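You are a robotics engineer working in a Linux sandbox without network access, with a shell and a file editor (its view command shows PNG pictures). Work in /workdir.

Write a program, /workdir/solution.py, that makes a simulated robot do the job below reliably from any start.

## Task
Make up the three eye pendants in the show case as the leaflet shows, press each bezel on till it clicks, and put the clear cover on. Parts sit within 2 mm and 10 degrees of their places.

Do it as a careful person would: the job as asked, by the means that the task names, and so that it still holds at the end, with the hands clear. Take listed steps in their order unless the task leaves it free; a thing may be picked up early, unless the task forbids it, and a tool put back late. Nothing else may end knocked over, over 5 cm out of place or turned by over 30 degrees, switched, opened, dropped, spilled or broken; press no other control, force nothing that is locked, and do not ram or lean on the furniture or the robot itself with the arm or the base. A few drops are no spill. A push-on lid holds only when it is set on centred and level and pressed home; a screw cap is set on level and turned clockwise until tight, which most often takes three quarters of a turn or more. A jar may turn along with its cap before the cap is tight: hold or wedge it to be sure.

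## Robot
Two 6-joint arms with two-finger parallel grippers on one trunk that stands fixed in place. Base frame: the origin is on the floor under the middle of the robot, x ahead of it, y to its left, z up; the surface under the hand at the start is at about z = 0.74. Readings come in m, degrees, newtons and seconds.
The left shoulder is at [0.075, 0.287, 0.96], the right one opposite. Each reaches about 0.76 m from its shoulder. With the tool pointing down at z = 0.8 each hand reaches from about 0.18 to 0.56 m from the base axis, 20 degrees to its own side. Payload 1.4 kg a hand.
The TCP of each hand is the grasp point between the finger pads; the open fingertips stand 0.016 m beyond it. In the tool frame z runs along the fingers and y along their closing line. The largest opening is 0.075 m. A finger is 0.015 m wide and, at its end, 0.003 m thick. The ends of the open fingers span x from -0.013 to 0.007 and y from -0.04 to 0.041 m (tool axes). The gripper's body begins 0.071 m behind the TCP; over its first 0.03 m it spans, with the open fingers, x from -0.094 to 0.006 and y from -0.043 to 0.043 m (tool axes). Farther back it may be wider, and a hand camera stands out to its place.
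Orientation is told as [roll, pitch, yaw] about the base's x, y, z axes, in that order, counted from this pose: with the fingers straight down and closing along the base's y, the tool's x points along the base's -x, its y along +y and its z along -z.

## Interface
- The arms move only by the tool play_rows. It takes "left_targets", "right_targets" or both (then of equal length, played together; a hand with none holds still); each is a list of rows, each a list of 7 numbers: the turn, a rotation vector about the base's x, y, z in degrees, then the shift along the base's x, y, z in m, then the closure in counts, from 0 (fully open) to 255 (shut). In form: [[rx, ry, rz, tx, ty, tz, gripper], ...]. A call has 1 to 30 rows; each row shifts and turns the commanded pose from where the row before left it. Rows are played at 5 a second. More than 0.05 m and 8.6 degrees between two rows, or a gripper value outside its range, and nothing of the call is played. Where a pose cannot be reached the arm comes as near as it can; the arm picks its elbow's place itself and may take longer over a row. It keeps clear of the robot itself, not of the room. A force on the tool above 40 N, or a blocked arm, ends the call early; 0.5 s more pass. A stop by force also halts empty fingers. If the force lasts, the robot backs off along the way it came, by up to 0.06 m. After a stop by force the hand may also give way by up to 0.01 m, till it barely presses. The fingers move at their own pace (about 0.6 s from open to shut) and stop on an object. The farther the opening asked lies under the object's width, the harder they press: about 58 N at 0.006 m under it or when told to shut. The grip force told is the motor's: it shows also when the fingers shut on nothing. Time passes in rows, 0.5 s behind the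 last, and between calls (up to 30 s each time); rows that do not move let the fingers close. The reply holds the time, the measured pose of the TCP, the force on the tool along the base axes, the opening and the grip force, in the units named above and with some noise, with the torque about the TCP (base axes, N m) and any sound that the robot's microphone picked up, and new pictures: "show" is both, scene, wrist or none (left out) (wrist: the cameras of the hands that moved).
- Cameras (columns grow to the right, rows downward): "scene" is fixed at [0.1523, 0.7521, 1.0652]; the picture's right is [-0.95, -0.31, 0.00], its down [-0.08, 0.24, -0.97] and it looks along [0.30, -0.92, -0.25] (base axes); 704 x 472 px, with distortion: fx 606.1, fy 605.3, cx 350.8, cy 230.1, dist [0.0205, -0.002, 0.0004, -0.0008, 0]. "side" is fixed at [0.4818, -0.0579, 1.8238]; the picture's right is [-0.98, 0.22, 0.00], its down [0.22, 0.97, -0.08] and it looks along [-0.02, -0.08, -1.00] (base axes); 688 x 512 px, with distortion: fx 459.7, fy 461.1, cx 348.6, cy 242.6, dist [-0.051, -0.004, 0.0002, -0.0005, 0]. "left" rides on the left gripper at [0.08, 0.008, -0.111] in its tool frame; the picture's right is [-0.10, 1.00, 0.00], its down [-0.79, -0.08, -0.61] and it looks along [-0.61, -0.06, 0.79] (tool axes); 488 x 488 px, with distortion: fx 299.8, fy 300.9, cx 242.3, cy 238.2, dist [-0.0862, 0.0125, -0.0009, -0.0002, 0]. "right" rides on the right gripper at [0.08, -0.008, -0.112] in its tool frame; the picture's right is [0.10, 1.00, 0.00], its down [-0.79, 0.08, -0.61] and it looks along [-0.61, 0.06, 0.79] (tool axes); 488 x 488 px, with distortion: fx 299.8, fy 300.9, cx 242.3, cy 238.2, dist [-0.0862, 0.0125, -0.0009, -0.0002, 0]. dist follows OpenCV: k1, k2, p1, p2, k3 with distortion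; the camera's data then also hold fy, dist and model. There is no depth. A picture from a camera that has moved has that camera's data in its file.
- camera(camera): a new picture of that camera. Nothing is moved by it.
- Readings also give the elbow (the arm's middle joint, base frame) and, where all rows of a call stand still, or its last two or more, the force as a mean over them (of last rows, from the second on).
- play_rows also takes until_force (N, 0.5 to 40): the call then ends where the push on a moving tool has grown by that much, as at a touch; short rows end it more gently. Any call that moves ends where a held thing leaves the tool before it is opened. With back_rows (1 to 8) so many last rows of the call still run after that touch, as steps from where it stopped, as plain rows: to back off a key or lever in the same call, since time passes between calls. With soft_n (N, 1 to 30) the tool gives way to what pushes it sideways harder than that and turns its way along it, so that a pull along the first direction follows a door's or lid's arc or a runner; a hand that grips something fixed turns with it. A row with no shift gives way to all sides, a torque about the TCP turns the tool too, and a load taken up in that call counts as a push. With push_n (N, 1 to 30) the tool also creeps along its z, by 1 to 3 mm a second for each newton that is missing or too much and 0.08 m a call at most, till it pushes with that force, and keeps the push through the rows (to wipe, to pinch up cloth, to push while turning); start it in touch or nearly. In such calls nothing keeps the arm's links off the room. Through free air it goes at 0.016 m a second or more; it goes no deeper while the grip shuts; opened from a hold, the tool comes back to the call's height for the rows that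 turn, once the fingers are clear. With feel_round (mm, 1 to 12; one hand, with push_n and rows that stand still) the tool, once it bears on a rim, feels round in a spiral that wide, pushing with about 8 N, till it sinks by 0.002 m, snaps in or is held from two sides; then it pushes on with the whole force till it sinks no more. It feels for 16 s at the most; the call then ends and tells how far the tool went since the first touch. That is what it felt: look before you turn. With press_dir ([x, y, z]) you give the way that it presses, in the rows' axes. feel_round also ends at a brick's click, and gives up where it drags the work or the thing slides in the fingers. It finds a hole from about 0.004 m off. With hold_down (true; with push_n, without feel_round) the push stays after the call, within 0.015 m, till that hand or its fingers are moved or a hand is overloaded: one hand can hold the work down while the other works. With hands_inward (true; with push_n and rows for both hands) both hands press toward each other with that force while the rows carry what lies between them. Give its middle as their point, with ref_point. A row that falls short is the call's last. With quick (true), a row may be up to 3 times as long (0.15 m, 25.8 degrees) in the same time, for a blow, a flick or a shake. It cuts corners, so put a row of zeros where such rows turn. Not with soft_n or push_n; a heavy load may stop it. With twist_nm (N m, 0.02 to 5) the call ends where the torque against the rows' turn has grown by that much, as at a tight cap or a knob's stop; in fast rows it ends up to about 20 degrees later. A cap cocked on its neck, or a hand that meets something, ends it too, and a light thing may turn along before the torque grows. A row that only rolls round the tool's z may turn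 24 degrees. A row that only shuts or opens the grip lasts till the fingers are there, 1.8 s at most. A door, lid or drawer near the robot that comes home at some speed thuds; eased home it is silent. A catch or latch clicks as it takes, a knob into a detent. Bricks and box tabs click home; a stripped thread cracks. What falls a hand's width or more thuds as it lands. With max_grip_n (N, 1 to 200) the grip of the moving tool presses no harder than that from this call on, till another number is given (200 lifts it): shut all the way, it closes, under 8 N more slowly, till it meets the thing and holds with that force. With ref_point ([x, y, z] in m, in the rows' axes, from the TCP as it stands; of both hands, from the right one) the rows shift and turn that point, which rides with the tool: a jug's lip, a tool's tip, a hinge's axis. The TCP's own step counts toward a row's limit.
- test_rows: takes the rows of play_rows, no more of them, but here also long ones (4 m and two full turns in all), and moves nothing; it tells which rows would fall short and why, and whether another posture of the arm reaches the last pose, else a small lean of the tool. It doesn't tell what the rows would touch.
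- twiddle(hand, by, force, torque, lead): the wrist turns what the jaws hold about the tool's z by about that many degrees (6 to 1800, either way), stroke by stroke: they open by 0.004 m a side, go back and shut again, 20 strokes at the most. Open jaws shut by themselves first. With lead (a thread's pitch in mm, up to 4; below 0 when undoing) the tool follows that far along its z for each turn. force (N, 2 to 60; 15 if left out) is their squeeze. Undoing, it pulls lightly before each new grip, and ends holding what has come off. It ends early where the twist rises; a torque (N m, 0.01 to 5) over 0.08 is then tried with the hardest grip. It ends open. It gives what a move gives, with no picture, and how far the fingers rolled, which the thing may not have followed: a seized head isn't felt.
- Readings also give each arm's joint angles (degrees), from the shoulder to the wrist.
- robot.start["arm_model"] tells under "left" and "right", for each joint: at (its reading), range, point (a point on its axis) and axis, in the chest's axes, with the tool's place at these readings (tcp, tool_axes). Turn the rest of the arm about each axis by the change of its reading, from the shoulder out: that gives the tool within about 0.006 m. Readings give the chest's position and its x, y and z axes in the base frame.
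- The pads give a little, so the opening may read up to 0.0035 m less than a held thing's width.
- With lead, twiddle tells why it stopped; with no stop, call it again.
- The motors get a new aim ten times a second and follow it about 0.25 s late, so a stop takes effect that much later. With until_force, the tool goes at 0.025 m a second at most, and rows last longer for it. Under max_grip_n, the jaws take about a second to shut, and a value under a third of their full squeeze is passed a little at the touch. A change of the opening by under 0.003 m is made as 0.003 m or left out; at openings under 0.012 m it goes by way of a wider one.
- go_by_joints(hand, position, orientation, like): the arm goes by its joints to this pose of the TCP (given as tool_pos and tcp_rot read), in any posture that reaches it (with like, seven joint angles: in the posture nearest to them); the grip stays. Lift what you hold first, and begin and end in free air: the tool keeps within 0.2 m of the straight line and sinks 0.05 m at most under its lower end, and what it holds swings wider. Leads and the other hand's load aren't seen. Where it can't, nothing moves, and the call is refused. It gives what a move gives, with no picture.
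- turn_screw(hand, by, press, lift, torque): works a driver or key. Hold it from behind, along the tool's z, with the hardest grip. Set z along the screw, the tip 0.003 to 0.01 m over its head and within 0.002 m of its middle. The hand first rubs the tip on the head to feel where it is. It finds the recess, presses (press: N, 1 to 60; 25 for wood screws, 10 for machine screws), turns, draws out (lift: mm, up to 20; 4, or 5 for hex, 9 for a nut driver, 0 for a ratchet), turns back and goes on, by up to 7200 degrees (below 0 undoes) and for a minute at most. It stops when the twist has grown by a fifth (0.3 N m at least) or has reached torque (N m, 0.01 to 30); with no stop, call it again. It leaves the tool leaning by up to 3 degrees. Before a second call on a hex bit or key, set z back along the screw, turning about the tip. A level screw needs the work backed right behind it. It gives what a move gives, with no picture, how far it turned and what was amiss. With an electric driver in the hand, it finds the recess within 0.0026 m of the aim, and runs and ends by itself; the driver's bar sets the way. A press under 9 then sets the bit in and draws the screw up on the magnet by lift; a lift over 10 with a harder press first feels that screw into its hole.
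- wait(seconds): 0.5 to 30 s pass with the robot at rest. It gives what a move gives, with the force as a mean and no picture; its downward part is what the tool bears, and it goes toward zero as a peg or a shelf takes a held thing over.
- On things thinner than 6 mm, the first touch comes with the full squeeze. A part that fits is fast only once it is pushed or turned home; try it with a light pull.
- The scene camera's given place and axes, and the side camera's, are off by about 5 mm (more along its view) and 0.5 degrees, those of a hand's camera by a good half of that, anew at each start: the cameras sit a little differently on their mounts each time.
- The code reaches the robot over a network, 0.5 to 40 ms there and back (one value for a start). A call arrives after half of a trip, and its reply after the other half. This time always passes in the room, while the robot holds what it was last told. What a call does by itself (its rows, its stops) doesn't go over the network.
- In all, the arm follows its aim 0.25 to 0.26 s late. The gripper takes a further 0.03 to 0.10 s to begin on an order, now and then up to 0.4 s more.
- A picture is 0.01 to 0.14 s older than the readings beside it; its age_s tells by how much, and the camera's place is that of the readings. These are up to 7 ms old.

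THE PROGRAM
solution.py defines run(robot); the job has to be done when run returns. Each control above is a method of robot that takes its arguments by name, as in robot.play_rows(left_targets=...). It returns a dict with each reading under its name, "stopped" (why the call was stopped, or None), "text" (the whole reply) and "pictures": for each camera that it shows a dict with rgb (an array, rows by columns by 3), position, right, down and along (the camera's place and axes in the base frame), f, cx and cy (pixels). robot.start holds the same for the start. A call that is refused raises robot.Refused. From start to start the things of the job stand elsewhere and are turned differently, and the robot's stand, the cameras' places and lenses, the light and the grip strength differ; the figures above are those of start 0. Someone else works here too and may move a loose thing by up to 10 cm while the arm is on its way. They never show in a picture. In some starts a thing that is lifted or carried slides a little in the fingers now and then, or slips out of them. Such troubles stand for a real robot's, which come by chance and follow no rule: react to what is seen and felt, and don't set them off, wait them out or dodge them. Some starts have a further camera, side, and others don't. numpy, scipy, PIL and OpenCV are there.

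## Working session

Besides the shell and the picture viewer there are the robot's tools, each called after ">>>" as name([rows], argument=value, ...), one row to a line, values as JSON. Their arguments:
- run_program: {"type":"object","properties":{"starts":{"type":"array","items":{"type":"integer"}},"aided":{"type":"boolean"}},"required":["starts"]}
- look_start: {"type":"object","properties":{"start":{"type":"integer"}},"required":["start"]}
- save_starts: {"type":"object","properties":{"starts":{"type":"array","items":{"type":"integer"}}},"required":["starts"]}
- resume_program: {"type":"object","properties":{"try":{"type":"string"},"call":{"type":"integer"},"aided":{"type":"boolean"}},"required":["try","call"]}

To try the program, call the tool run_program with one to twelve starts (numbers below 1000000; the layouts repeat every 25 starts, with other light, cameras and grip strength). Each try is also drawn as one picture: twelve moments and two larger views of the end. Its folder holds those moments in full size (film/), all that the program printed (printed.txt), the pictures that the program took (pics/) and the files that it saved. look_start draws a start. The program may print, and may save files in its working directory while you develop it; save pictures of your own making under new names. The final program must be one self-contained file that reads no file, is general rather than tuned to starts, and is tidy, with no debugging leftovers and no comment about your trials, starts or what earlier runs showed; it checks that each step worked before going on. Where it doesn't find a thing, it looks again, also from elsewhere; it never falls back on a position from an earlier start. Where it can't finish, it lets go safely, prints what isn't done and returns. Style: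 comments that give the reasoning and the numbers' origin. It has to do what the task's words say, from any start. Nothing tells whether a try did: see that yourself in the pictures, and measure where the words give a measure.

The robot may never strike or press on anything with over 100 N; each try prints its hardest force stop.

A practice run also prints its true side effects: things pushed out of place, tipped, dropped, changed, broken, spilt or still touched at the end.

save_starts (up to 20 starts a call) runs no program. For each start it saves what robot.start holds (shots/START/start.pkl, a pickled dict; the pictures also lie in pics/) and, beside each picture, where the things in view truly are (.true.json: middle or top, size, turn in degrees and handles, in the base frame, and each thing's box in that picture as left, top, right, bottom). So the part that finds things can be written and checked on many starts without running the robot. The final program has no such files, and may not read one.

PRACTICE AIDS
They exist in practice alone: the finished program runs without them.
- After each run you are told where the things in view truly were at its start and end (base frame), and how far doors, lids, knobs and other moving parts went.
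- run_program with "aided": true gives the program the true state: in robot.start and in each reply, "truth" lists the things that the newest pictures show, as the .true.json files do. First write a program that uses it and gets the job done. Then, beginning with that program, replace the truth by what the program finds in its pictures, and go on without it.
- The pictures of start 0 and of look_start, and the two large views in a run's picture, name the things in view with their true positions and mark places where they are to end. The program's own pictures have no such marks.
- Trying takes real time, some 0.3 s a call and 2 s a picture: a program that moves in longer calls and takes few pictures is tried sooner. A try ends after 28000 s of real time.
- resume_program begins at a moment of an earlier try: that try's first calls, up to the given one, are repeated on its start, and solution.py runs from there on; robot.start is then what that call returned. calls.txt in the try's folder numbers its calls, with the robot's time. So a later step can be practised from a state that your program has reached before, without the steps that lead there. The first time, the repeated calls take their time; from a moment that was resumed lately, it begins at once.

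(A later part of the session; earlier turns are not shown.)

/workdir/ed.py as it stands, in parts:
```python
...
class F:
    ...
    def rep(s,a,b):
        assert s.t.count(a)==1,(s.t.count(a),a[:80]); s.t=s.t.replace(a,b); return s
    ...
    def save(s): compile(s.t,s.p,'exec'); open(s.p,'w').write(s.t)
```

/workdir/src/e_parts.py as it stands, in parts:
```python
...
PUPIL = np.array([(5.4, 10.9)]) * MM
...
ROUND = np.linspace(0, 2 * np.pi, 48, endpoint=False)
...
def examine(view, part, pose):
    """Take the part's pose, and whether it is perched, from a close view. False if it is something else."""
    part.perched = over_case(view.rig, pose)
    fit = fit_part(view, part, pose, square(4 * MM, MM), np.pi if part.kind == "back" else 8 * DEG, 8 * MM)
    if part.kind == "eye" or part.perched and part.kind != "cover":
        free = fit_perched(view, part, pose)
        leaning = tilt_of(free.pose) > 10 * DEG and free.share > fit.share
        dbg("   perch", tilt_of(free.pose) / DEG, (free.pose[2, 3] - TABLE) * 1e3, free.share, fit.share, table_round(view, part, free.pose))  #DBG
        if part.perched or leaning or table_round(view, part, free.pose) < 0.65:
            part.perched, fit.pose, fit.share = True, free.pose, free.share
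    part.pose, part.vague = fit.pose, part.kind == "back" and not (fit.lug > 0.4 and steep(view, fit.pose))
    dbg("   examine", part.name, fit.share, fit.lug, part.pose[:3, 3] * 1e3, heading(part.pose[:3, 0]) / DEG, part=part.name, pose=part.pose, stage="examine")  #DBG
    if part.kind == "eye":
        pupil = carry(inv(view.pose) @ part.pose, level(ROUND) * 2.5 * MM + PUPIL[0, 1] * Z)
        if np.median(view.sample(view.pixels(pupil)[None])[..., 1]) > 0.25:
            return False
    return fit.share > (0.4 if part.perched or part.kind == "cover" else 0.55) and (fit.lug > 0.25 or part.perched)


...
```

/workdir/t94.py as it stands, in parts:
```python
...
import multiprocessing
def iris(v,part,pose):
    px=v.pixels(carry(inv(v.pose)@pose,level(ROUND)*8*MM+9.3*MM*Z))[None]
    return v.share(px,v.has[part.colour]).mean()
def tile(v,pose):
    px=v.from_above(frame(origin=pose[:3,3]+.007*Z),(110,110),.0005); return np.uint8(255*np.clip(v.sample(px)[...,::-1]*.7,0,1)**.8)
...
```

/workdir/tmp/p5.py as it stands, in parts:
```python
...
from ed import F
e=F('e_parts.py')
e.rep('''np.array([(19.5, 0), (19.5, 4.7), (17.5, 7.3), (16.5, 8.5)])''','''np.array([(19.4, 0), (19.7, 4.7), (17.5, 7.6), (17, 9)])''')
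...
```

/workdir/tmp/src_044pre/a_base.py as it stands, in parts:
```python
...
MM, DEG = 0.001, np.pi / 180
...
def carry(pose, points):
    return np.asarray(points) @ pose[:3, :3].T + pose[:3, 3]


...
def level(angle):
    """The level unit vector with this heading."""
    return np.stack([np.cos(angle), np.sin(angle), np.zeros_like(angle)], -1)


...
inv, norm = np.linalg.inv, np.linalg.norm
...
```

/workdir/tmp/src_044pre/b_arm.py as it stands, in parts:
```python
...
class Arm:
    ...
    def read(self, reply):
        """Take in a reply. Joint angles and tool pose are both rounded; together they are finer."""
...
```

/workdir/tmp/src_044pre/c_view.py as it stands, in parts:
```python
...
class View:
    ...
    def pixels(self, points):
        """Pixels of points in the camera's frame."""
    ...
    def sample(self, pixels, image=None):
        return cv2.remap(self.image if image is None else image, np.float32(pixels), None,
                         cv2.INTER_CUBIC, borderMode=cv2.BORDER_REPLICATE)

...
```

View /workdir/tmp/s.png

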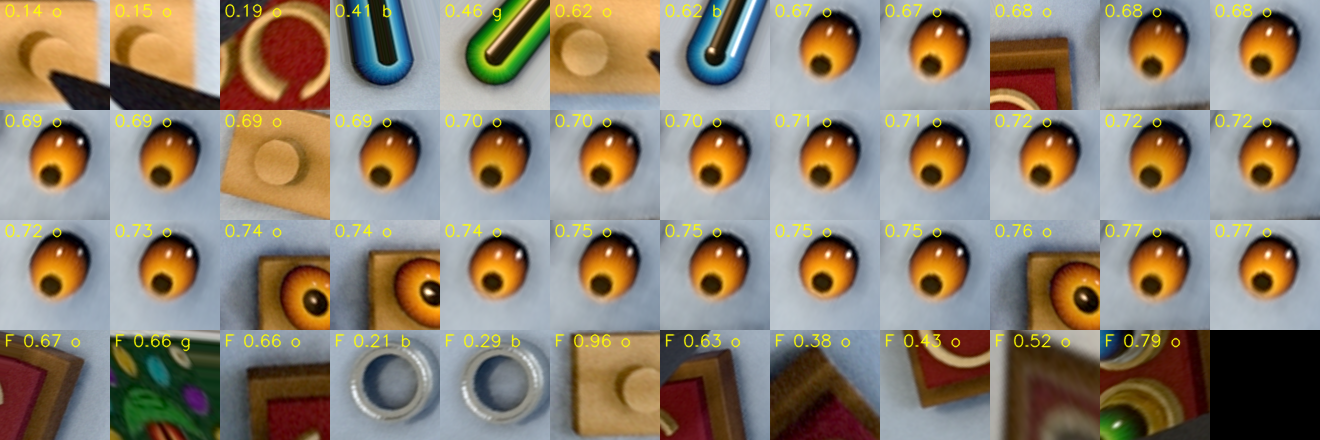

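```bash
cd /workdir && python - <<'E'
s=open('t94.py').read()
a=s.index('def iris'); b=s.index('def tile')
s=s[:a]+'''def iris(v,part,pose):
    pu,ir=[v.sample(v.pixels(carry(inv(v.pose)@pose,level(ROUND)*r*MM+h*MM*Z))[None]).max(-1) for r,h in((3.5,10.9),(7.5,9.5))]
    return np.median(ir)/max(np.median(pu),.01)
'''+s[b:]
open('t94.py','w').write(s)
E
python t94.py
```

```text
486 [0.92 1.01 1.01 1.02 1.05 1.07 1.07 1.14 1.3  1.34 1.87 4.59 4.71 4.79 4.83 4.9  4.96 5.05 5.15 5.16 5.3  5.34 5.35 5.42 5.46 5.48 5.49 5.61 5.67 5.74 5.85 5.86 5.86 5.88 5.89 5.9  6.03
 6.06 6.07 6.07 6.07 6.13 6.14 6.35 6.4  6.42 6.44 6.46 6.49 6.52]
[('043_start248', 128), ('043_start248', 70), ('043_start248', 103), ('037_start160', 65), ('043_start248', 103), ('043_start248', 63), ('043_start248', 128), ('043_start248', 95), ('043_start248', 70), ('043_start248', 84), ('043_start248', 73), ('036_start145', 65), ('039_start213', 239), ('039_start218', 57), ('043_start241', 57), ('039_start213', 267), ('039_start220', 58), ('036_start141', 57), ('039_start213', 379), ('039_start213', 421), ('039_start213', 365), ('039_start213', 253), ('039_start216', 57), ('039_start213', 309)]
```

View /workdir/tmp/s.png

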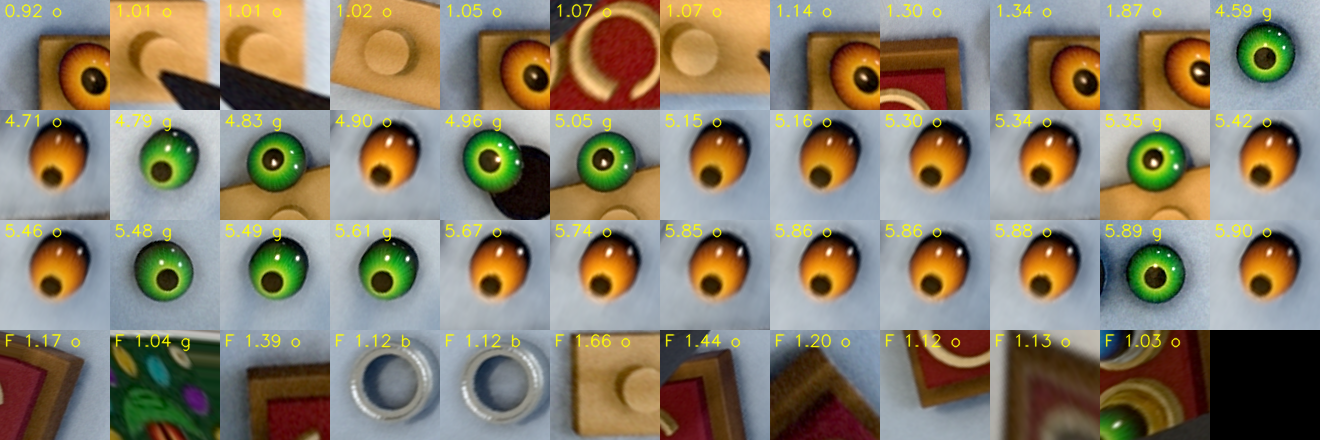

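```bash
cd /workdir && python - <<'E'
from ed import F
F('e_parts.py').rep('''        pupil = carry(inv(view.pose) @ part.pose, level(ROUND) * 2.5 * MM + PUPIL[0, 1] * Z)
        if np.median(view.sample(view.pixels(pupil)[None])[..., 1]) > 0.25:
            return False
''','''        # An iris is over four times as bright as its pupil; on wood or the case two such rings hardly differ.
        rings = np.array([level(ROUND) * radius + height * Z for radius, height in ((3.5, 10.9), (7.5, 9.5))]) * MM
        pupil, iris = np.median(view.sample(view.pixels(carry(inv(view.pose) @ part.pose, rings))).max(-1), axis=1)
        if iris < 2.5 * pupil:
            return False
''').save()
E
python t65.py eye; sed -n 1,132p src/a_base.py
```

```text
blue eye near 70 true [0.82 0.89 0.97 1.  ] <.3: 0 false [0.01 0.43] cross [nan nan] exam fails 0 perched 0 as back 0.0
blue eye far 59 true [0.78 0.83 0.86 0.9 ] <.3: 0 false [0.2  0.29] cross [nan nan]
green eye near 72 true [0.   0.9  0.97 1.  ] <.3: 1 false [0.  0.4] cross [nan nan] exam fails 0 perched 0 as back 0.0
green eye far 70 true [0.68 0.82 0.87 0.9 ] <.3: 0 false [0.02 0.44] cross [nan nan]
orange eye near 76 true [0.   0.88 0.96 1.  ] <.3: 1 false [0.4  0.89] cross [nan nan] exam fails 0 perched 0 as back 0.0
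orange eye far 80 true [0.61 0.68 0.86 0.89] <.3: 0 false [0.4 0.5] cross [nan nan]
"""Make up three eye pendants in the show case and put its cover on."""
import functools

import cv2
import numpy as np
from scipy import ndimage
from scipy.spatial.transform import Rotation

MM, DEG = 0.001, np.pi / 180
TABLE = 0.74
X, Y, Z = np.eye(3)


class Trouble(Exception):
    """A step did not come off; the message says what was seen or felt."""


class Lost(Trouble):
    """A thing was looked for from all round, in vain."""


# ---------------------------------------------------------------- geometry

def turn(axis, angle):
    """Rotation matrix about a unit axis; a stack of them for an array of angles."""
    cross = np.cross(np.eye(3), axis)
    angle = np.asarray(angle, float)[..., None, None]
    return np.eye(3) + np.sin(angle) * cross + (1 - np.cos(angle)) * (cross @ cross)


def frame(axes=np.eye(3), origin=(0, 0, 0)):
    """A 4 x 4 pose, or a stack of poses."""
    axes, origin = np.asarray(axes), np.asarray(origin)
    pose = np.zeros(np.broadcast_shapes(axes.shape[:-2], origin.shape[:-1]) + (4, 4))
    pose[..., :3, :3], pose[..., :3, 3], pose[..., 3, 3] = axes, origin, 1
    return pose


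def small(twist):
    """The pose that turns by twist[:3] and shifts by twist[3:]."""
    return frame(cv2.Rodrigues(np.array(twist[:3], float))[0], twist[3:])


def twist_of(pose):
    return np.r_[Rotation.from_matrix(pose[:3, :3]).as_rotvec(), pose[:3, 3]]


def carry(pose, points):
    return np.asarray(points) @ pose[:3, :3].T + pose[:3, 3]


def wrap(angle, period=2 * np.pi):
    return (angle + period / 2) % period - period / 2


def heading(vector):
    return np.arctan2(vector[..., 1], vector[..., 0])


def level(angle):
    """The level unit vector with this heading."""
    return np.stack([np.cos(angle), np.sin(angle), np.zeros_like(angle)], -1)


def hand_axes(yaw, lean):
    """Tool axes with a level closing line and the fingers leaning out along the heading yaw."""
    return turn(Z, yaw) @ turn(Y, np.pi - np.asarray(lean))


inv, norm = np.linalg.inv, np.linalg.norm

# ---------------------------------------------------------------- the arm's links

# Link lengths and ranges are those of robot.start["arm_model"].
SHOULDER = np.array([0.06, 0.3, 0.9598])
JOINT_AXES = [Z, Y, Y, Y, X, Z]
LINKS = np.array([[0.02, 0, 0], [0, 0, 0.264], [-0.0602, 0, 0.245], [0, 0, 0.074],
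                  [0, 0, 0], [0.044, 0, 0.1662]])
# The ranges are cut short by the few degrees that friction and a press add to a motor's aim. The elbow
# stays bent by 22 degrees: that costs 10 mm of reach, and a straighter one reads friction as a large force.
LOWEST = np.array([-100, -30, 36, -78, -75, -110]) * DEG
HIGHEST = np.array([100, 110, 165, 82, 75, 110]) * DEG


def link_frames(side, q):
    """The frame behind each of the six joints, and the tool's."""
    axes, origin, frames = np.eye(3), SHOULDER * [1, side, 1], []
    for axis, angle, link in zip(JOINT_AXES, q, LINKS):
        axes = axes @ turn(axis, angle)
        frames.append(frame(axes, origin))
        origin = origin + axes @ link
    return frames + [frame(axes, origin)]


def tool_pose(side, q):
    return link_frames(side, q)[-1]


def jacobian(side, q, point=(0, 0, 0)):
    """Turn and shift of a point of the tool for a unit turn of each joint (base axes)."""
    *frames, tool = link_frames(side, q)
    axes = np.array([f[:3, :3] @ axis for f, axis in zip(frames, JOINT_AXES)])
    levers = carry(tool, point) - np.array([f[:3, 3] for f in frames])
    return np.vstack([axes.T, np.cross(axes, levers).T])


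def solve_joints(side, pose):
    """Joint angles for a tool pose or a stack of them.

    A pose too far away gives the nearest one, with the elbow just outside its range.
    """
    axes = pose[..., :3, :3]
    wrist = pose[..., :3, 3] - axes @ LINKS[5] - SHOULDER * [1, side, 1]
    swing = heading(wrist)
    axes = turn(Z, -swing) @ axes
    tilt = -np.arcsin(np.clip(axes[..., 1, 2], -1, 1))
    pitch = np.arctan2(axes[..., 0, 2], axes[..., 2, 2]) % (2 * np.pi)
    roll = heading((turn(X, -tilt) @ turn(Y, -pitch) @ axes)[..., 0])
    out = norm(wrist[..., :2], axis=-1) - LINKS[0, 0] - LINKS[3, 2] * np.sin(pitch)
    up = wrist[..., 2] - LINKS[3, 2] * np.cos(pitch)
    upper, fore = LINKS[1, 2], norm(LINKS[2])
    cosine = (out**2 + up**2 - upper**2 - fore**2) / (2 * upper * fore)
    bend = np.arccos(np.clip(cosine, -1, np.cos(22 * DEG)))
    lift = np.arctan2(out, up) - np.arctan2(fore * np.sin(bend), upper + fore * np.cos(bend))
    elbow = bend + np.arctan2(-LINKS[2, 0], LINKS[2, 2])
    return np.stack([swing, lift, elbow, pitch - lift - elbow, tilt, roll], -1)


def in_range(q):
    return ((q >= LOWEST) & (q <= HIGHEST)).all(-1)
```

```bash
cd /workdir && cat src/b_arm.py; sed -n 1,130p src/c_view.py
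```

```text
# ---------------------------------------------------------------- moving an arm

# A joint comes to rest short of its aim by about this much, whichever way it went.
FRICTION = np.array([0.35, 0.9, 0.45, 0.4, 0.42, 0.45]) * DEG
# Torque for a radian between aim and joint, from pressing the fingertips on the table.
STIFFNESS = np.array([80, 76, 80, 19, 15, 12.])
WIDEST = 0.075
# The fingertips' corner on the camera's side (tool frame): their lowest point when they lean out.
TIP = np.array([0.006, 0, 0.016])


def hand_outline(opening):
    """Points on the outside of the fingers, the gripper's body and the camera (tool frame)."""
    points = []
    for up in np.array([0, 4, 9, 16, 25, 36, 50, 67]) * MM:
        # A finger is a wedge: 10 mm by 3 mm at its end, and wider on the side away from the camera.
        for x in np.linspace(TIP[0], -0.004 - 0.95 * up - 6 * up**2, 3 + int(up / 0.012)):
            for y in (opening / 2, opening / 2 + 0.003 + 0.3 * up):
                points += [(x, y, TIP[2] - up), (x, -y, TIP[2] - up)]
    for x, z in ((0.097, -0.098), (0.111, -0.116), (0.063, -0.124)):
        points += [(x, y, z) for y in (-0.03, -0.01, 0.01, 0.03)]
    return np.array(points)


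def span(poses):
    """The least and the greatest y of the wrist, the gripper's body and the camera, each taken as a ball."""
    middles, radii = np.array([-LINKS[5], (-0.044, 0, -0.1), (0.095, 0, -0.112)]), [0.07, 0.066, 0.035]
    across = poses[..., 1, :3] @ middles.T + poses[..., 1, 3:]
    return (across - radii).min(-1), (across + radii).max(-1)


class Arm:
    """One arm, steered joint by joint.

    Friction holds each joint anywhere within a band round its aim. So the aims are kept as joint
    angles, each is set beyond its goal by the friction, and the rows are worked out from them.
    """

    def __init__(self, robot, name):
        self.robot, self.name = robot, name
        self.side = 1 if name == "left" else -1
        self.closure = 0
        self.read(robot.start)
        self.aim = self.q.copy()
        self.sag = np.zeros(6)      # middle of the friction band, learnt from each move's end
        # The hand's range of y. It ends 3 cm short of the other, parked hand, and on the right at a wall,
        # which is taken to be close by till pictures tell more.
        self.lane = [-0.22, np.inf] if self.side > 0 else [-0.39, 0.22]
        self.snaps = 0              # how many the microphone has heard
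        self.true_pose = lambda q: tool_pose(self.side, q)      # the Rig puts a better one here

    def read(self, reply):
        """Take in a reply. Joint angles and tool pose are both rounded; together they are finer."""
        def told(what):
            return np.array(reply[f"{self.name}_{what}"], float)

        mirror = np.where([1, 0, 0, 0, 1, 1], -self.side, 1)
        q = (np.delete(told("joint angles"), 2) - [0, 0, 0, 0, 90, 0]) * DEG * mirror
        axes = Rotation.from_euler("xyz", told("tcp_rot"), degrees=True).as_matrix() @ turn(Y, np.pi)
        own = tool_pose(self.side, q)
        miss = np.r_[twist_of(frame(axes) @ inv(own))[:3], told("tool_pos") - own[:3, 3]]
        weight = 1 / np.repeat([0.06 * DEG, 0.1 * MM, 0.035 * DEG], [3, 3, 6])
        system = np.vstack([jacobian(self.side, q), np.eye(6)]) * weight[:, None]
        self.q = q + np.linalg.lstsq(system, np.r_[miss, np.zeros(6)] * weight, rcond=None)[0]
        self.opening = float(told("gripper_width"))
        self.force, self.squeeze = told("wrist_force"), float(told("grasp_force"))  #DBG

    def rows_to(self, aim):
        """Rows that take the aim there on a straight line in joint space, within a row's limits."""
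        for count in range(1, 200):
            poses = [tool_pose(self.side, q) for q in np.linspace(self.aim, aim, count + 1)]
            rows = np.array([[*twist_of(b @ inv(a))[:3] / DEG, *(b - a)[:3, 3], self.closure]
                             for a, b in zip(poses, poses[1:])])
            if norm(rows[:, :3], axis=1).max() < 8 and norm(rows[:, 3:6], axis=1).max() < 0.04:
                break
        self.aim = np.array(aim)
        return rows.tolist()

    def play(self, aims, **options):
        rows = [row for aim in aims for row in self.rows_to(aim)]
        for first in range(0, len(rows), 30):
            reply = self.robot.play_rows(**{f"{self.name}_targets": rows[first:first + 30]}, **options)
            self.read(reply)
            self.snaps += any(word in str(reply.get("heard")) for word in ("snap", "click"))
            if reply["stopped"] or "out of reach" in reply["text"]:
                self.aim = self.q.copy()        # the rest of the rows is lost
                raise Trouble(f"the {self.name} arm was stopped: {reply['stopped'] or 'out of reach'}")

    def follow(self, path, learn=0.6):
        """Go through these joint angles, and rest in the middle of the friction band.

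        This share of the miss at the end corrects the band's middle; it is 0 where the hand touches something.
        """
        path = np.array([self.q, *path])
        way = np.clip(np.diff(path, axis=0) / (0.3 * DEG), -1, 1)
        aims = path[1:] + self.sag + way * FRICTION
        self.play([*aims, aims[-1], path[-1] + self.sag])
        self.sag += learn * np.clip(path[-1] - self.q, -DEG, DEG) * np.abs(way[-1])

    def raised(self, q, height):
        """The posture with the tool this much higher, or the nearest that the joints allow."""
        return self.shifted(q, height * Z)

    def shifted(self, q, shift):
        pose = frame(origin=shift) @ tool_pose(self.side, q)
        return np.clip(solve_joints(self.side, pose), LOWEST, HIGHEST)

    def lowest(self, q):
        return carry(self.true_pose(q), hand_outline(self.opening))[:, 2].min()

    def drawn_in(self, q):
        """The posture with the fingertips near enough to swing clear of the leaflets at the back."""
        out = (carry(self.true_pose(q), TIP) - SHOULDER * [1, self.side, 1]) * [1, 1, 0]
        return self.shifted(q, out * min(0, 0.58 / norm(out) - 1))

    def upward(self, q, floor):
        """A path straight up from a posture till all of the hand is above the floor."""
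        short = floor - self.lowest(q)
        steps = int(np.ceil(short / 0.02))
        return [self.raised(q, short * (k + 1) / steps) for k in range(steps)]

    def travel(self, goal, floor=TABLE + 0.075):
        """Up, across and down to a posture. The default floor clears the cover's knob by 2 cm."""
        up, down = self.upward(self.q, floor), self.upward(goal, floor)
        corners = [(up or [self.q])[-1], (down or [goal])[-1]]
        if abs(goal[0] - self.q[0]) > 8 * DEG:
            corners[1:1] = map(self.drawn_in, corners)
        across = [q for a, b in zip(corners, corners[1:]) if np.abs(b - a).max() > 1e-6
                  for q in np.linspace(a, b, int(np.abs(b - a).max() / (6 * DEG)) + 2)[1:]]
        for q in across[:-1]:
            while self.lowest(q) < floor - 0.008:
                q[1] -= 0.5 * DEG
            while span(self.true_pose(q))[0] < self.lane[0] - 0.004:
                q[0] += 0.5 * DEG
        path = [*up, *across, *down[-2::-1]]
        self.follow(path + [goal] if down or not path else path)

    def rise(self, height):
        """Straight up, slowly at first."""
        self.follow([self.raised(self.q, share * height) for share in (0.2, 0.5, 1)])

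    def posture(self, bearing, reach, height, lean, swing=0):
        """Joint angles with the tool this far out; a positive bearing or swing is toward the other arm."""
        origin = SHOULDER * [1, self.side, 0] + reach * level(-self.side * bearing) + height * Z
        axes = hand_axes(-self.side * (bearing + swing), lean)
        return np.clip(solve_joints(self.side, frame(axes, origin)), LOWEST, HIGHEST)

    def park(self):
        """Out of the other arm's way: 10 degrees outward, or as far as the lane has room for the hand."""
        room = np.abs(self.lane).max() - SHOULDER[1] - 0.072
        self.travel(self.posture(-min(room / 0.3, 10 * DEG), 0.26, 1, 0))

    def lever(self, q):
        """How far the fingertips sink for a radian of the shoulder joint."""
        return -jacobian(self.side, q, TIP)[5, 1]

    def sink(self, depth):
        """Lower the hand by the shoulder joint alone: the others stick, and so add no scatter."""
        aim = self.aim.copy()
        aim[1] = self.q[1] + self.sag[1] + FRICTION[1] + depth / self.lever(self.q)
        self.play([*np.linspace(self.aim, aim, 4)[1:], aim])

    def tip_height(self):
        return carry(self.true_pose(self.q), TIP)[2]

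    def land(self, depth):
        """Sink by about this much and on till the fingertips rest on something."""
        self.sink(depth + 2 * MM)
        for _ in range(4):
            before = self.tip_height()
            self.sink(max(5 * MM, FRICTION[1] * self.lever(self.q)))    # a smaller turn may stick
            if before - self.tip_height() < 1.2 * MM:
                return
        raise Trouble("the fingers found nothing to rest on")

    def wind(self, q, force):
        """How far the aims have to lie beyond the joints for this force at the fingertips."""
        return jacobian(self.side, q, TIP)[3:].T @ force / STIFFNESS

    def push(self, force, rows=3):
        """Bear on something with this force; no force relaxes the arm."""
        wind = self.wind(self.q, force)
        aim = self.q + self.sag + wind + np.clip(wind, -FRICTION, FRICTION)
        self.play([*np.linspace(self.aim, aim, rows + 1)[1:], aim])

    def drag(self, shift, force):
        """Draw along what the fingertips rest on, bearing on it with this force, and leave it."""
        path = [self.shifted(self.q, share * shift) for share in np.linspace(0, 1, 10)]
        self.follow([q + self.wind(q, force) for q in path], learn=0)
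        self.rise(0.04)

    def grip(self, opening, force=None):
        self.closure = int(round(np.clip(255 * (1 - opening / WIDEST), 0, 255)))
        self.play([self.aim], **({"max_grip_n": force} if force else {}))


# ---------------------------------------------------------------- where the hands truly are

class Rig:
    """Kalman filter for what the readings do not show, and for the place of the case.

    For each arm it holds the joints' zero errors, their give under the arm's own weight and the
    camera's shift on its mount. Pictures of the case and of the fingertips correct them.
    """
    ZERO, GIVE, MOUNT = slice(0, 6), slice(6, 12), slice(12, 18)
    # Sizes of these errors, from a calibration of the arms against the case.
    USUAL_GIVE = np.array([0, 0.07, 0, 0.55, 1.2, 0]) * DEG
    SPREAD = np.r_[np.array([0.8, 1.5, 1.4, 1.4, 1.9, 2.7, 0, 0.05, 0.1, 0.2, 0.9, 0]) * DEG,
                   [0.3 * DEG] * 3, [4 * MM] * 3]
    PLAY = 0.14 * DEG
    # Rough masses of the links behind joints 2 to 6, and their middles in the links' frames.
    MASSES = [(1.3, (0, 0, 0.13)), (1.0, (-0.03, 0, 0.12)), (0.45, (0, 0, 0.05)),
              (0.4, (0, 0, 0)), (0.7, (0.004, 0, 0.066))]

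    def __init__(self, robot, arms):
        self.state = np.r_[np.tile(np.r_[np.zeros(6), self.USUAL_GIVE, np.zeros(6)], 2), np.zeros(3)]
        self.doubt = np.diag(np.r_[self.SPREAD, self.SPREAD, np.zeros(3)] ** 2)
        self.mounts = {}
        self.contents = []      # hulls of what lies in the case, in its frame
        for arm in arms:
            arm.true_pose = functools.partial(self.tool, arm)
            picture = robot.start["pictures"][arm.name]
            axes = Rotation.from_matrix(np.array([picture[k] for k in ("right", "down", "along")]).T)
            self.mounts[arm] = inv(tool_pose(arm.side, arm.q)) @ frame(axes.as_matrix(), picture["position"])

    def own(self, arm):
        return self.state[:18] if arm.side > 0 else self.state[18:36]

    def error(self, arm, q):
        """How far each joint truly is from its reading."""
        frames = link_frames(arm.side, q)[:6]
        middles = np.array([carry(f, middle) for f, (_, middle) in zip(frames[1:], self.MASSES)])
        weights = np.outer([mass for mass, _ in self.MASSES], -9.81 * Z)
        moments = np.cumsum(np.cross(middles, weights)[::-1], 0)[::-1]
        moments -= np.cross([f[:3, 3] for f in frames[1:]], np.cumsum(weights[::-1], 0)[::-1])
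        torque = np.r_[0, [m @ f[:3, :3] @ axis for m, f, axis in zip(moments, frames[1:], JOINT_AXES[1:])]]
        return self.own(arm)[self.ZERO] + self.own(arm)[self.GIVE] * torque

    def tool(self, arm, q=None):
        q = arm.q if q is None else q
        return tool_pose(arm.side, q + self.error(arm, q))

    def joints(self, arm, pose):
        """The readings at which the tool truly has this pose."""
        q = solve_joints(arm.side, pose)
        return q - self.error(arm, q - self.error(arm, q))

    def mount(self, arm):
        return self.mounts[arm] @ small(self.own(arm)[self.MOUNT])

    def camera(self, arm, q):
        return self.tool(arm, q) @ self.mount(arm)

    @property
    def case(self):
        """The case's frame: on the table under its middle, x along it, the rings' gaps toward +y."""
        x, y, yaw = self.state[36:]
        return frame(turn(Z, yaw), (x, y, TABLE))

    def put_case(self, pose):
        """Start afresh on the case, at about this pose."""
        self.state[36:] = *pose[:2, 3], heading(pose[:3, 0])
        self.doubt[36:], self.doubt[:, 36:] = 0, 0
        self.loosen_case(0.05, 15 * DEG)

    def loosen_case(self, shift, twist):
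        self.doubt[36:, 36:] += np.diag(np.square([shift, shift, twist]))

    def slope(self, miss):
        """Derivative of miss() by the state."""
        base, columns = miss(), []
        for k in range(len(self.state)):
            self.state[k] += 1e-6
            columns.append((miss() - base) / 1e-6)
            self.state[k] -= 1e-6
        return np.array(columns).T

    def surprise(self, miss, noise):
        """How far a measurement lies from what is expected, in standard deviations."""
        slope, off = self.slope(miss), miss()
        return np.sqrt(off @ inv(slope @ self.doubt @ slope.T + noise) @ off)

    def learn(self, miss, noise):
        """Take in a measurement: miss() is zero but for noise of this covariance."""
        before = self.state.copy()
        for _ in range(2):
            slope = self.slope(miss)
            gain = self.doubt @ slope.T @ inv(slope @ self.doubt @ slope.T + noise)
            self.state = before - gain @ (miss() + slope @ (before - self.state))
        self.doubt -= gain @ slope @ self.doubt

    def touch(self, arm, height):
        """The fingertips rest on something at this height."""
        measurement = (lambda: np.array([arm.tip_height() - height])), np.eye(1) * (1.2 * MM) ** 2
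        if self.surprise(*measurement) < 4:
            self.learn(*measurement)

    def play(self, arm, q, pose):
        """Covariance that the joints' play gives to a pose seen from the hand, in that pose's axes."""
        effect = np.kron(np.eye(2), pose[:3, :3].T) @ jacobian(
            arm.side, q, (inv(self.tool(arm, q)) @ pose)[:3, 3])
        return effect @ effect.T * self.PLAY**2


# ---------------------------------------------------------------- pictures

TABLE_COLOUR = np.array([0.8, 0.9, 1.0], np.float32)


class View:
    """A picture of a hand's camera, scaled so that the blue-grey table has TABLE_COLOUR."""

    def __init__(self, rig, arm, picture):
        self.rig, self.arm, self.q, self.opening = rig, arm, arm.q.copy(), arm.opening
        self.focal = np.array([picture["f"], picture.get("fy", picture["f"])])
        self.centre = np.array([picture["cx"], picture["cy"]])
        self.dist = np.array(picture.get("dist", np.zeros(5)), float)
        rgb = picture["rgb"].astype(np.float32)
        self.size = np.array(rgb.shape[1::-1])
        self.hand = self.hand_mask()
        # The table is the bluest large thing in sight.
        colours = cv2.blur(rgb, (5, 5))[~self.hand][::7]
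        colours = colours[colours[:, 2] > 0.5 * np.percentile(colours[:, 2], 90)]
        blueness = np.log((colours[:, 2] + 1) / (colours[:, 0] + 1))
        table = np.median(colours[blueness > np.percentile(blueness, 93) - 0.15], 0)
        self.image = rgb * (TABLE_COLOUR / np.maximum(table, 1))
```

```bash
cd /workdir && cat t61.py; cat build.py; ls shots | tr '\n' ' '; cat src/d_case.py
```

```text
"rectified leaflets from hand pictures"
from dev import *
ims=[];lab=[]
for d in sys.argv[1:]:
    L,rig,views=replay(d); t=[t for c in L['calls'] for t in c[2].get('truth',[]) if t['name']=='leaflet'][0]
    R=turn(Z,t['yaw']*DEG); c=np.array(t['centre']); up=R@np.array([0,.155,.265]); up/=norm(up); right=R@X
    plane=frame(np.array([-up,right,np.cross(-up,right)]).T,c); acc=0; W=0; best=[]
    for v in views:
        if v.n<50: continue
        px=v.from_above(plane,(32,44),.01); sh=v.shows(px).mean()
        dist=norm(v.pose[:3,3]-c); best.append((sh**2/dist,v.n,v,v.from_above(plane,(460,620),.0007)))
        best=sorted(best,key=lambda b:-b[0])[:1]
    _,n,v,px=best[0]; im=v.sample(px)[...,::-1]; ims.append(np.uint8(255*np.clip(im/np.percentile(im,97),0,1)**.9)); lab.append(d[-8:]+':%d'%n)
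sheet(ims,'tmp/s.png',2,1.4,lab)
"""python build.py [final | extra.py ...]"""
import glob,sys,re
text=''.join(open(f).read().rstrip('\n')+'\n\n\n' for f in sorted(glob.glob('/workdir/src/[a-z]_*.py')))
if sys.argv[1:]==['final']:
    text=''.join(l for l in text.splitlines(True) if not l.rstrip().endswith('#DBG')).rstrip('\n')+'\n'
else:
    text+=''.join(open(f).read()+'\n' for f in sys.argv[1:])+open('/workdir/dev_log.py').read()
compile(text,'solution.py','exec'); open('/workdir/solution.py','w').write(text)
0 1 10 1006 101 11 12 13 14 15 16 17 18 19 2 20 2017 21 212 22 23 24 25 26 27 28 29 3 30 30018 31 32 323 33 34 35 36 37 38 39 4 40009 434 5 500010 54 545 6 600021 65 7 700022 77 8 800023 88 9 90 95 999999 # ---------------------------------------------------------------- the case

# Measured in pictures: a wooden base, a red pad on it, and on that three brass rings with a gap.
BASE_HALF, BASE_TOP = np.array([96, 43]) * MM, 17.3 * MM
PAD_HALF, PAD_TOP = np.array([87, 32.8]) * MM, 26 * MM
RING_TOP = 30 * MM
RING = np.array([(24.6, 26), (24.6, 30), (20.7, 30), (20, 29.2), (20, 26)]) * MM
SEATS = np.array([(x, -3, 26) for x in (-56.5, 0, 56.5)]) * MM


def case_edges(view, pose):
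    """The case's edges for Fit, with colour weights suited to this picture."""
    # Red less a multiple of green is high on the pad and low on brass, whether lit or shaded.
    spokes = SEATS[:, None, None] + 4 * MM * Z + (level(np.linspace(120, 420, 30) * DEG)[:, None]
                                                   * np.linspace(16, 29, 14)[:, None] * MM)
    pixels = view.pixels(carry(inv(view.pose) @ pose, spokes.reshape(90, 14, 3)))
    colours = view.sample(pixels)
    green = colours[..., 1] * (view.shows(pixels) & (colours[..., 0] > 1.2 * colours[..., 2]))
    brass = colours[np.arange(90), green.argmax(1)][green.max(1) >= np.percentile(green.max(1), 60)]
    ratio = np.clip(np.median(brass[:, 0] / (brass[:, 1] + 0.01)), 0.9, 1.6)
    into_pad, out_of_pad, onto_table = np.array([(0.6, -ratio, 0), (-0.45, ratio, 0), (0, 0, 0.5)])

    def edges(eye):
        parts = []
        for seat in SEATS * [1, 1, 0]:
            for side in (1, -1):
                points, lines = outline(RING, np.linspace(118, 422, 40) * DEG, eye - seat, side)
                parts.append((points + seat, lines, np.tile(side * into_pad, (len(points), 1))))
        for half, low, high, colour in ((PAD_HALF, BASE_TOP, PAD_TOP, out_of_pad),
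                                        (BASE_HALF, 0, BASE_TOP, onto_table)):
            points, lines, out = box_sides(half, (24, 10))
            facing = ((eye - points) * out).sum(1) > 0
            points = points + np.outer(np.where(facing, low, high), Z)
            # The pad hides the base's far edges from a low eye; the base's foot is lost in its shadow.
            sight = points + (eye - points) * (PAD_TOP - BASE_TOP) / (eye[2] - BASE_TOP)
            keep = (half is PAD_HALF) | ~facing & (np.abs(sight[:, :2]) > PAD_HALF + 2 * MM).any(1)
            parts.append((points[keep], lines[keep], np.tile(colour, (keep.sum(), 1))))
        return [np.vstack(column) for column in zip(*parts)]

    return edges


def red_patches(view):
    """Pose and area of each large red patch, taken to lie at the height of the pad."""
    step, plane = 2 * MM, frame(origin=(*view.pose[:2, 3], TABLE + PAD_TOP))
    red = np.uint8(view.share(view.from_above(plane, (450, 450), step), view.has["red"]) > 0.5)
    red = cv2.morphologyEx(red, cv2.MORPH_CLOSE, np.ones((11, 11)))
    for contour in cv2.findContours(red, cv2.RETR_EXTERNAL, cv2.CHAIN_APPROX_NONE)[0]:
        if cv2.contourArea(contour) * step**2 > PAD_HALF.prod():
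            (column, row), (wide, high), angle = cv2.minAreaRect(contour)
            yaw = (90 if wide > high else 0) * DEG - angle * DEG
            yield plane @ frame(turn(Z, yaw), ((row - 225) * step, (column - 225) * step, -PAD_TOP))


def fit_case(view, pose, doubt, wide, least=0.7):
    """A fit of the case with at least this share of its edges found, starting from this pose, or None."""
    for reaches in [(16, 12, 9, 7, 5)] * wide + [(5, 4, 3, 2, 2)]:
        contents = [carry(inv(view.pose) @ pose, shape) for shape in view.rig.contents]
        fit = Fit(view, case_edges(view, pose), pose, doubt, reaches, view.hand | view.covered(contents, 1))
        pose = fit.pose
    return fit if fit.share > least and fit.count > (110 if wide else 35) else None


def spot_case(views):
    """The best fit of the case in these views, with no idea of where it is: (view, fit) or None."""
    fits = [(view, fit_case(view, patch @ frame(turn(Z, flip)), spread(4 * DEG, 8 * DEG, 0.015, 0.01), True))
            for view in views for patch in red_patches(view) for flip in (0, np.pi)]
    return max(((view, fit) for view, fit in fits if fit and fit.pose[2, 2] > 0.95),
               key=lambda pair: pair[1].share ** 3 * pair[1].count, default=None)


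def learn_case(view, fit):
    rig = view.rig
    noise = (inv(fit.info + 1e-6 * np.eye(6)) + spread(0.25 * DEG, 0.1 * DEG, 0.3 * MM, 0.3 * MM)
             + rig.play(view.arm, view.q, fit.pose))
    measurement = (lambda: twist_of(inv(view.pose @ fit.seen) @ rig.case)), noise
    dbg("   case", fit.share, fit.count, "surprise", rig.surprise(*measurement), measurement[0]() * np.repeat([1 / DEG, 1e3], 3))  #DBG
    if rig.surprise(*measurement) > 5.5:
        rig.put_case(fit.pose)      # no error of the arm explains that: the case has been moved
    rig.learn(*measurement)


def follow_case(view):
    """Fit the case where it is thought to be, else anywhere in the view, and learn from that."""
    rig, expected = view.rig, inv(view.pose) @ view.rig.case
    slope = rig.slope(lambda: twist_of(inv(view.pose @ expected) @ rig.case))
    doubt = (slope @ rig.doubt @ slope.T + rig.play(view.arm, view.q, rig.case)
             + spread(0.2 * DEG, 0.2 * DEG, MM, 0.5 * MM))
    fit = fit_case(view, rig.case, doubt, False) or fit_case(view, rig.case, 9 * doubt, True)
    if not fit:
        _, fit = spot_case([view]) or (view, fit_case(view, rig.case, doubt, False, 0.6))
    if fit:
        learn_case(view, fit)
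    return fit
```

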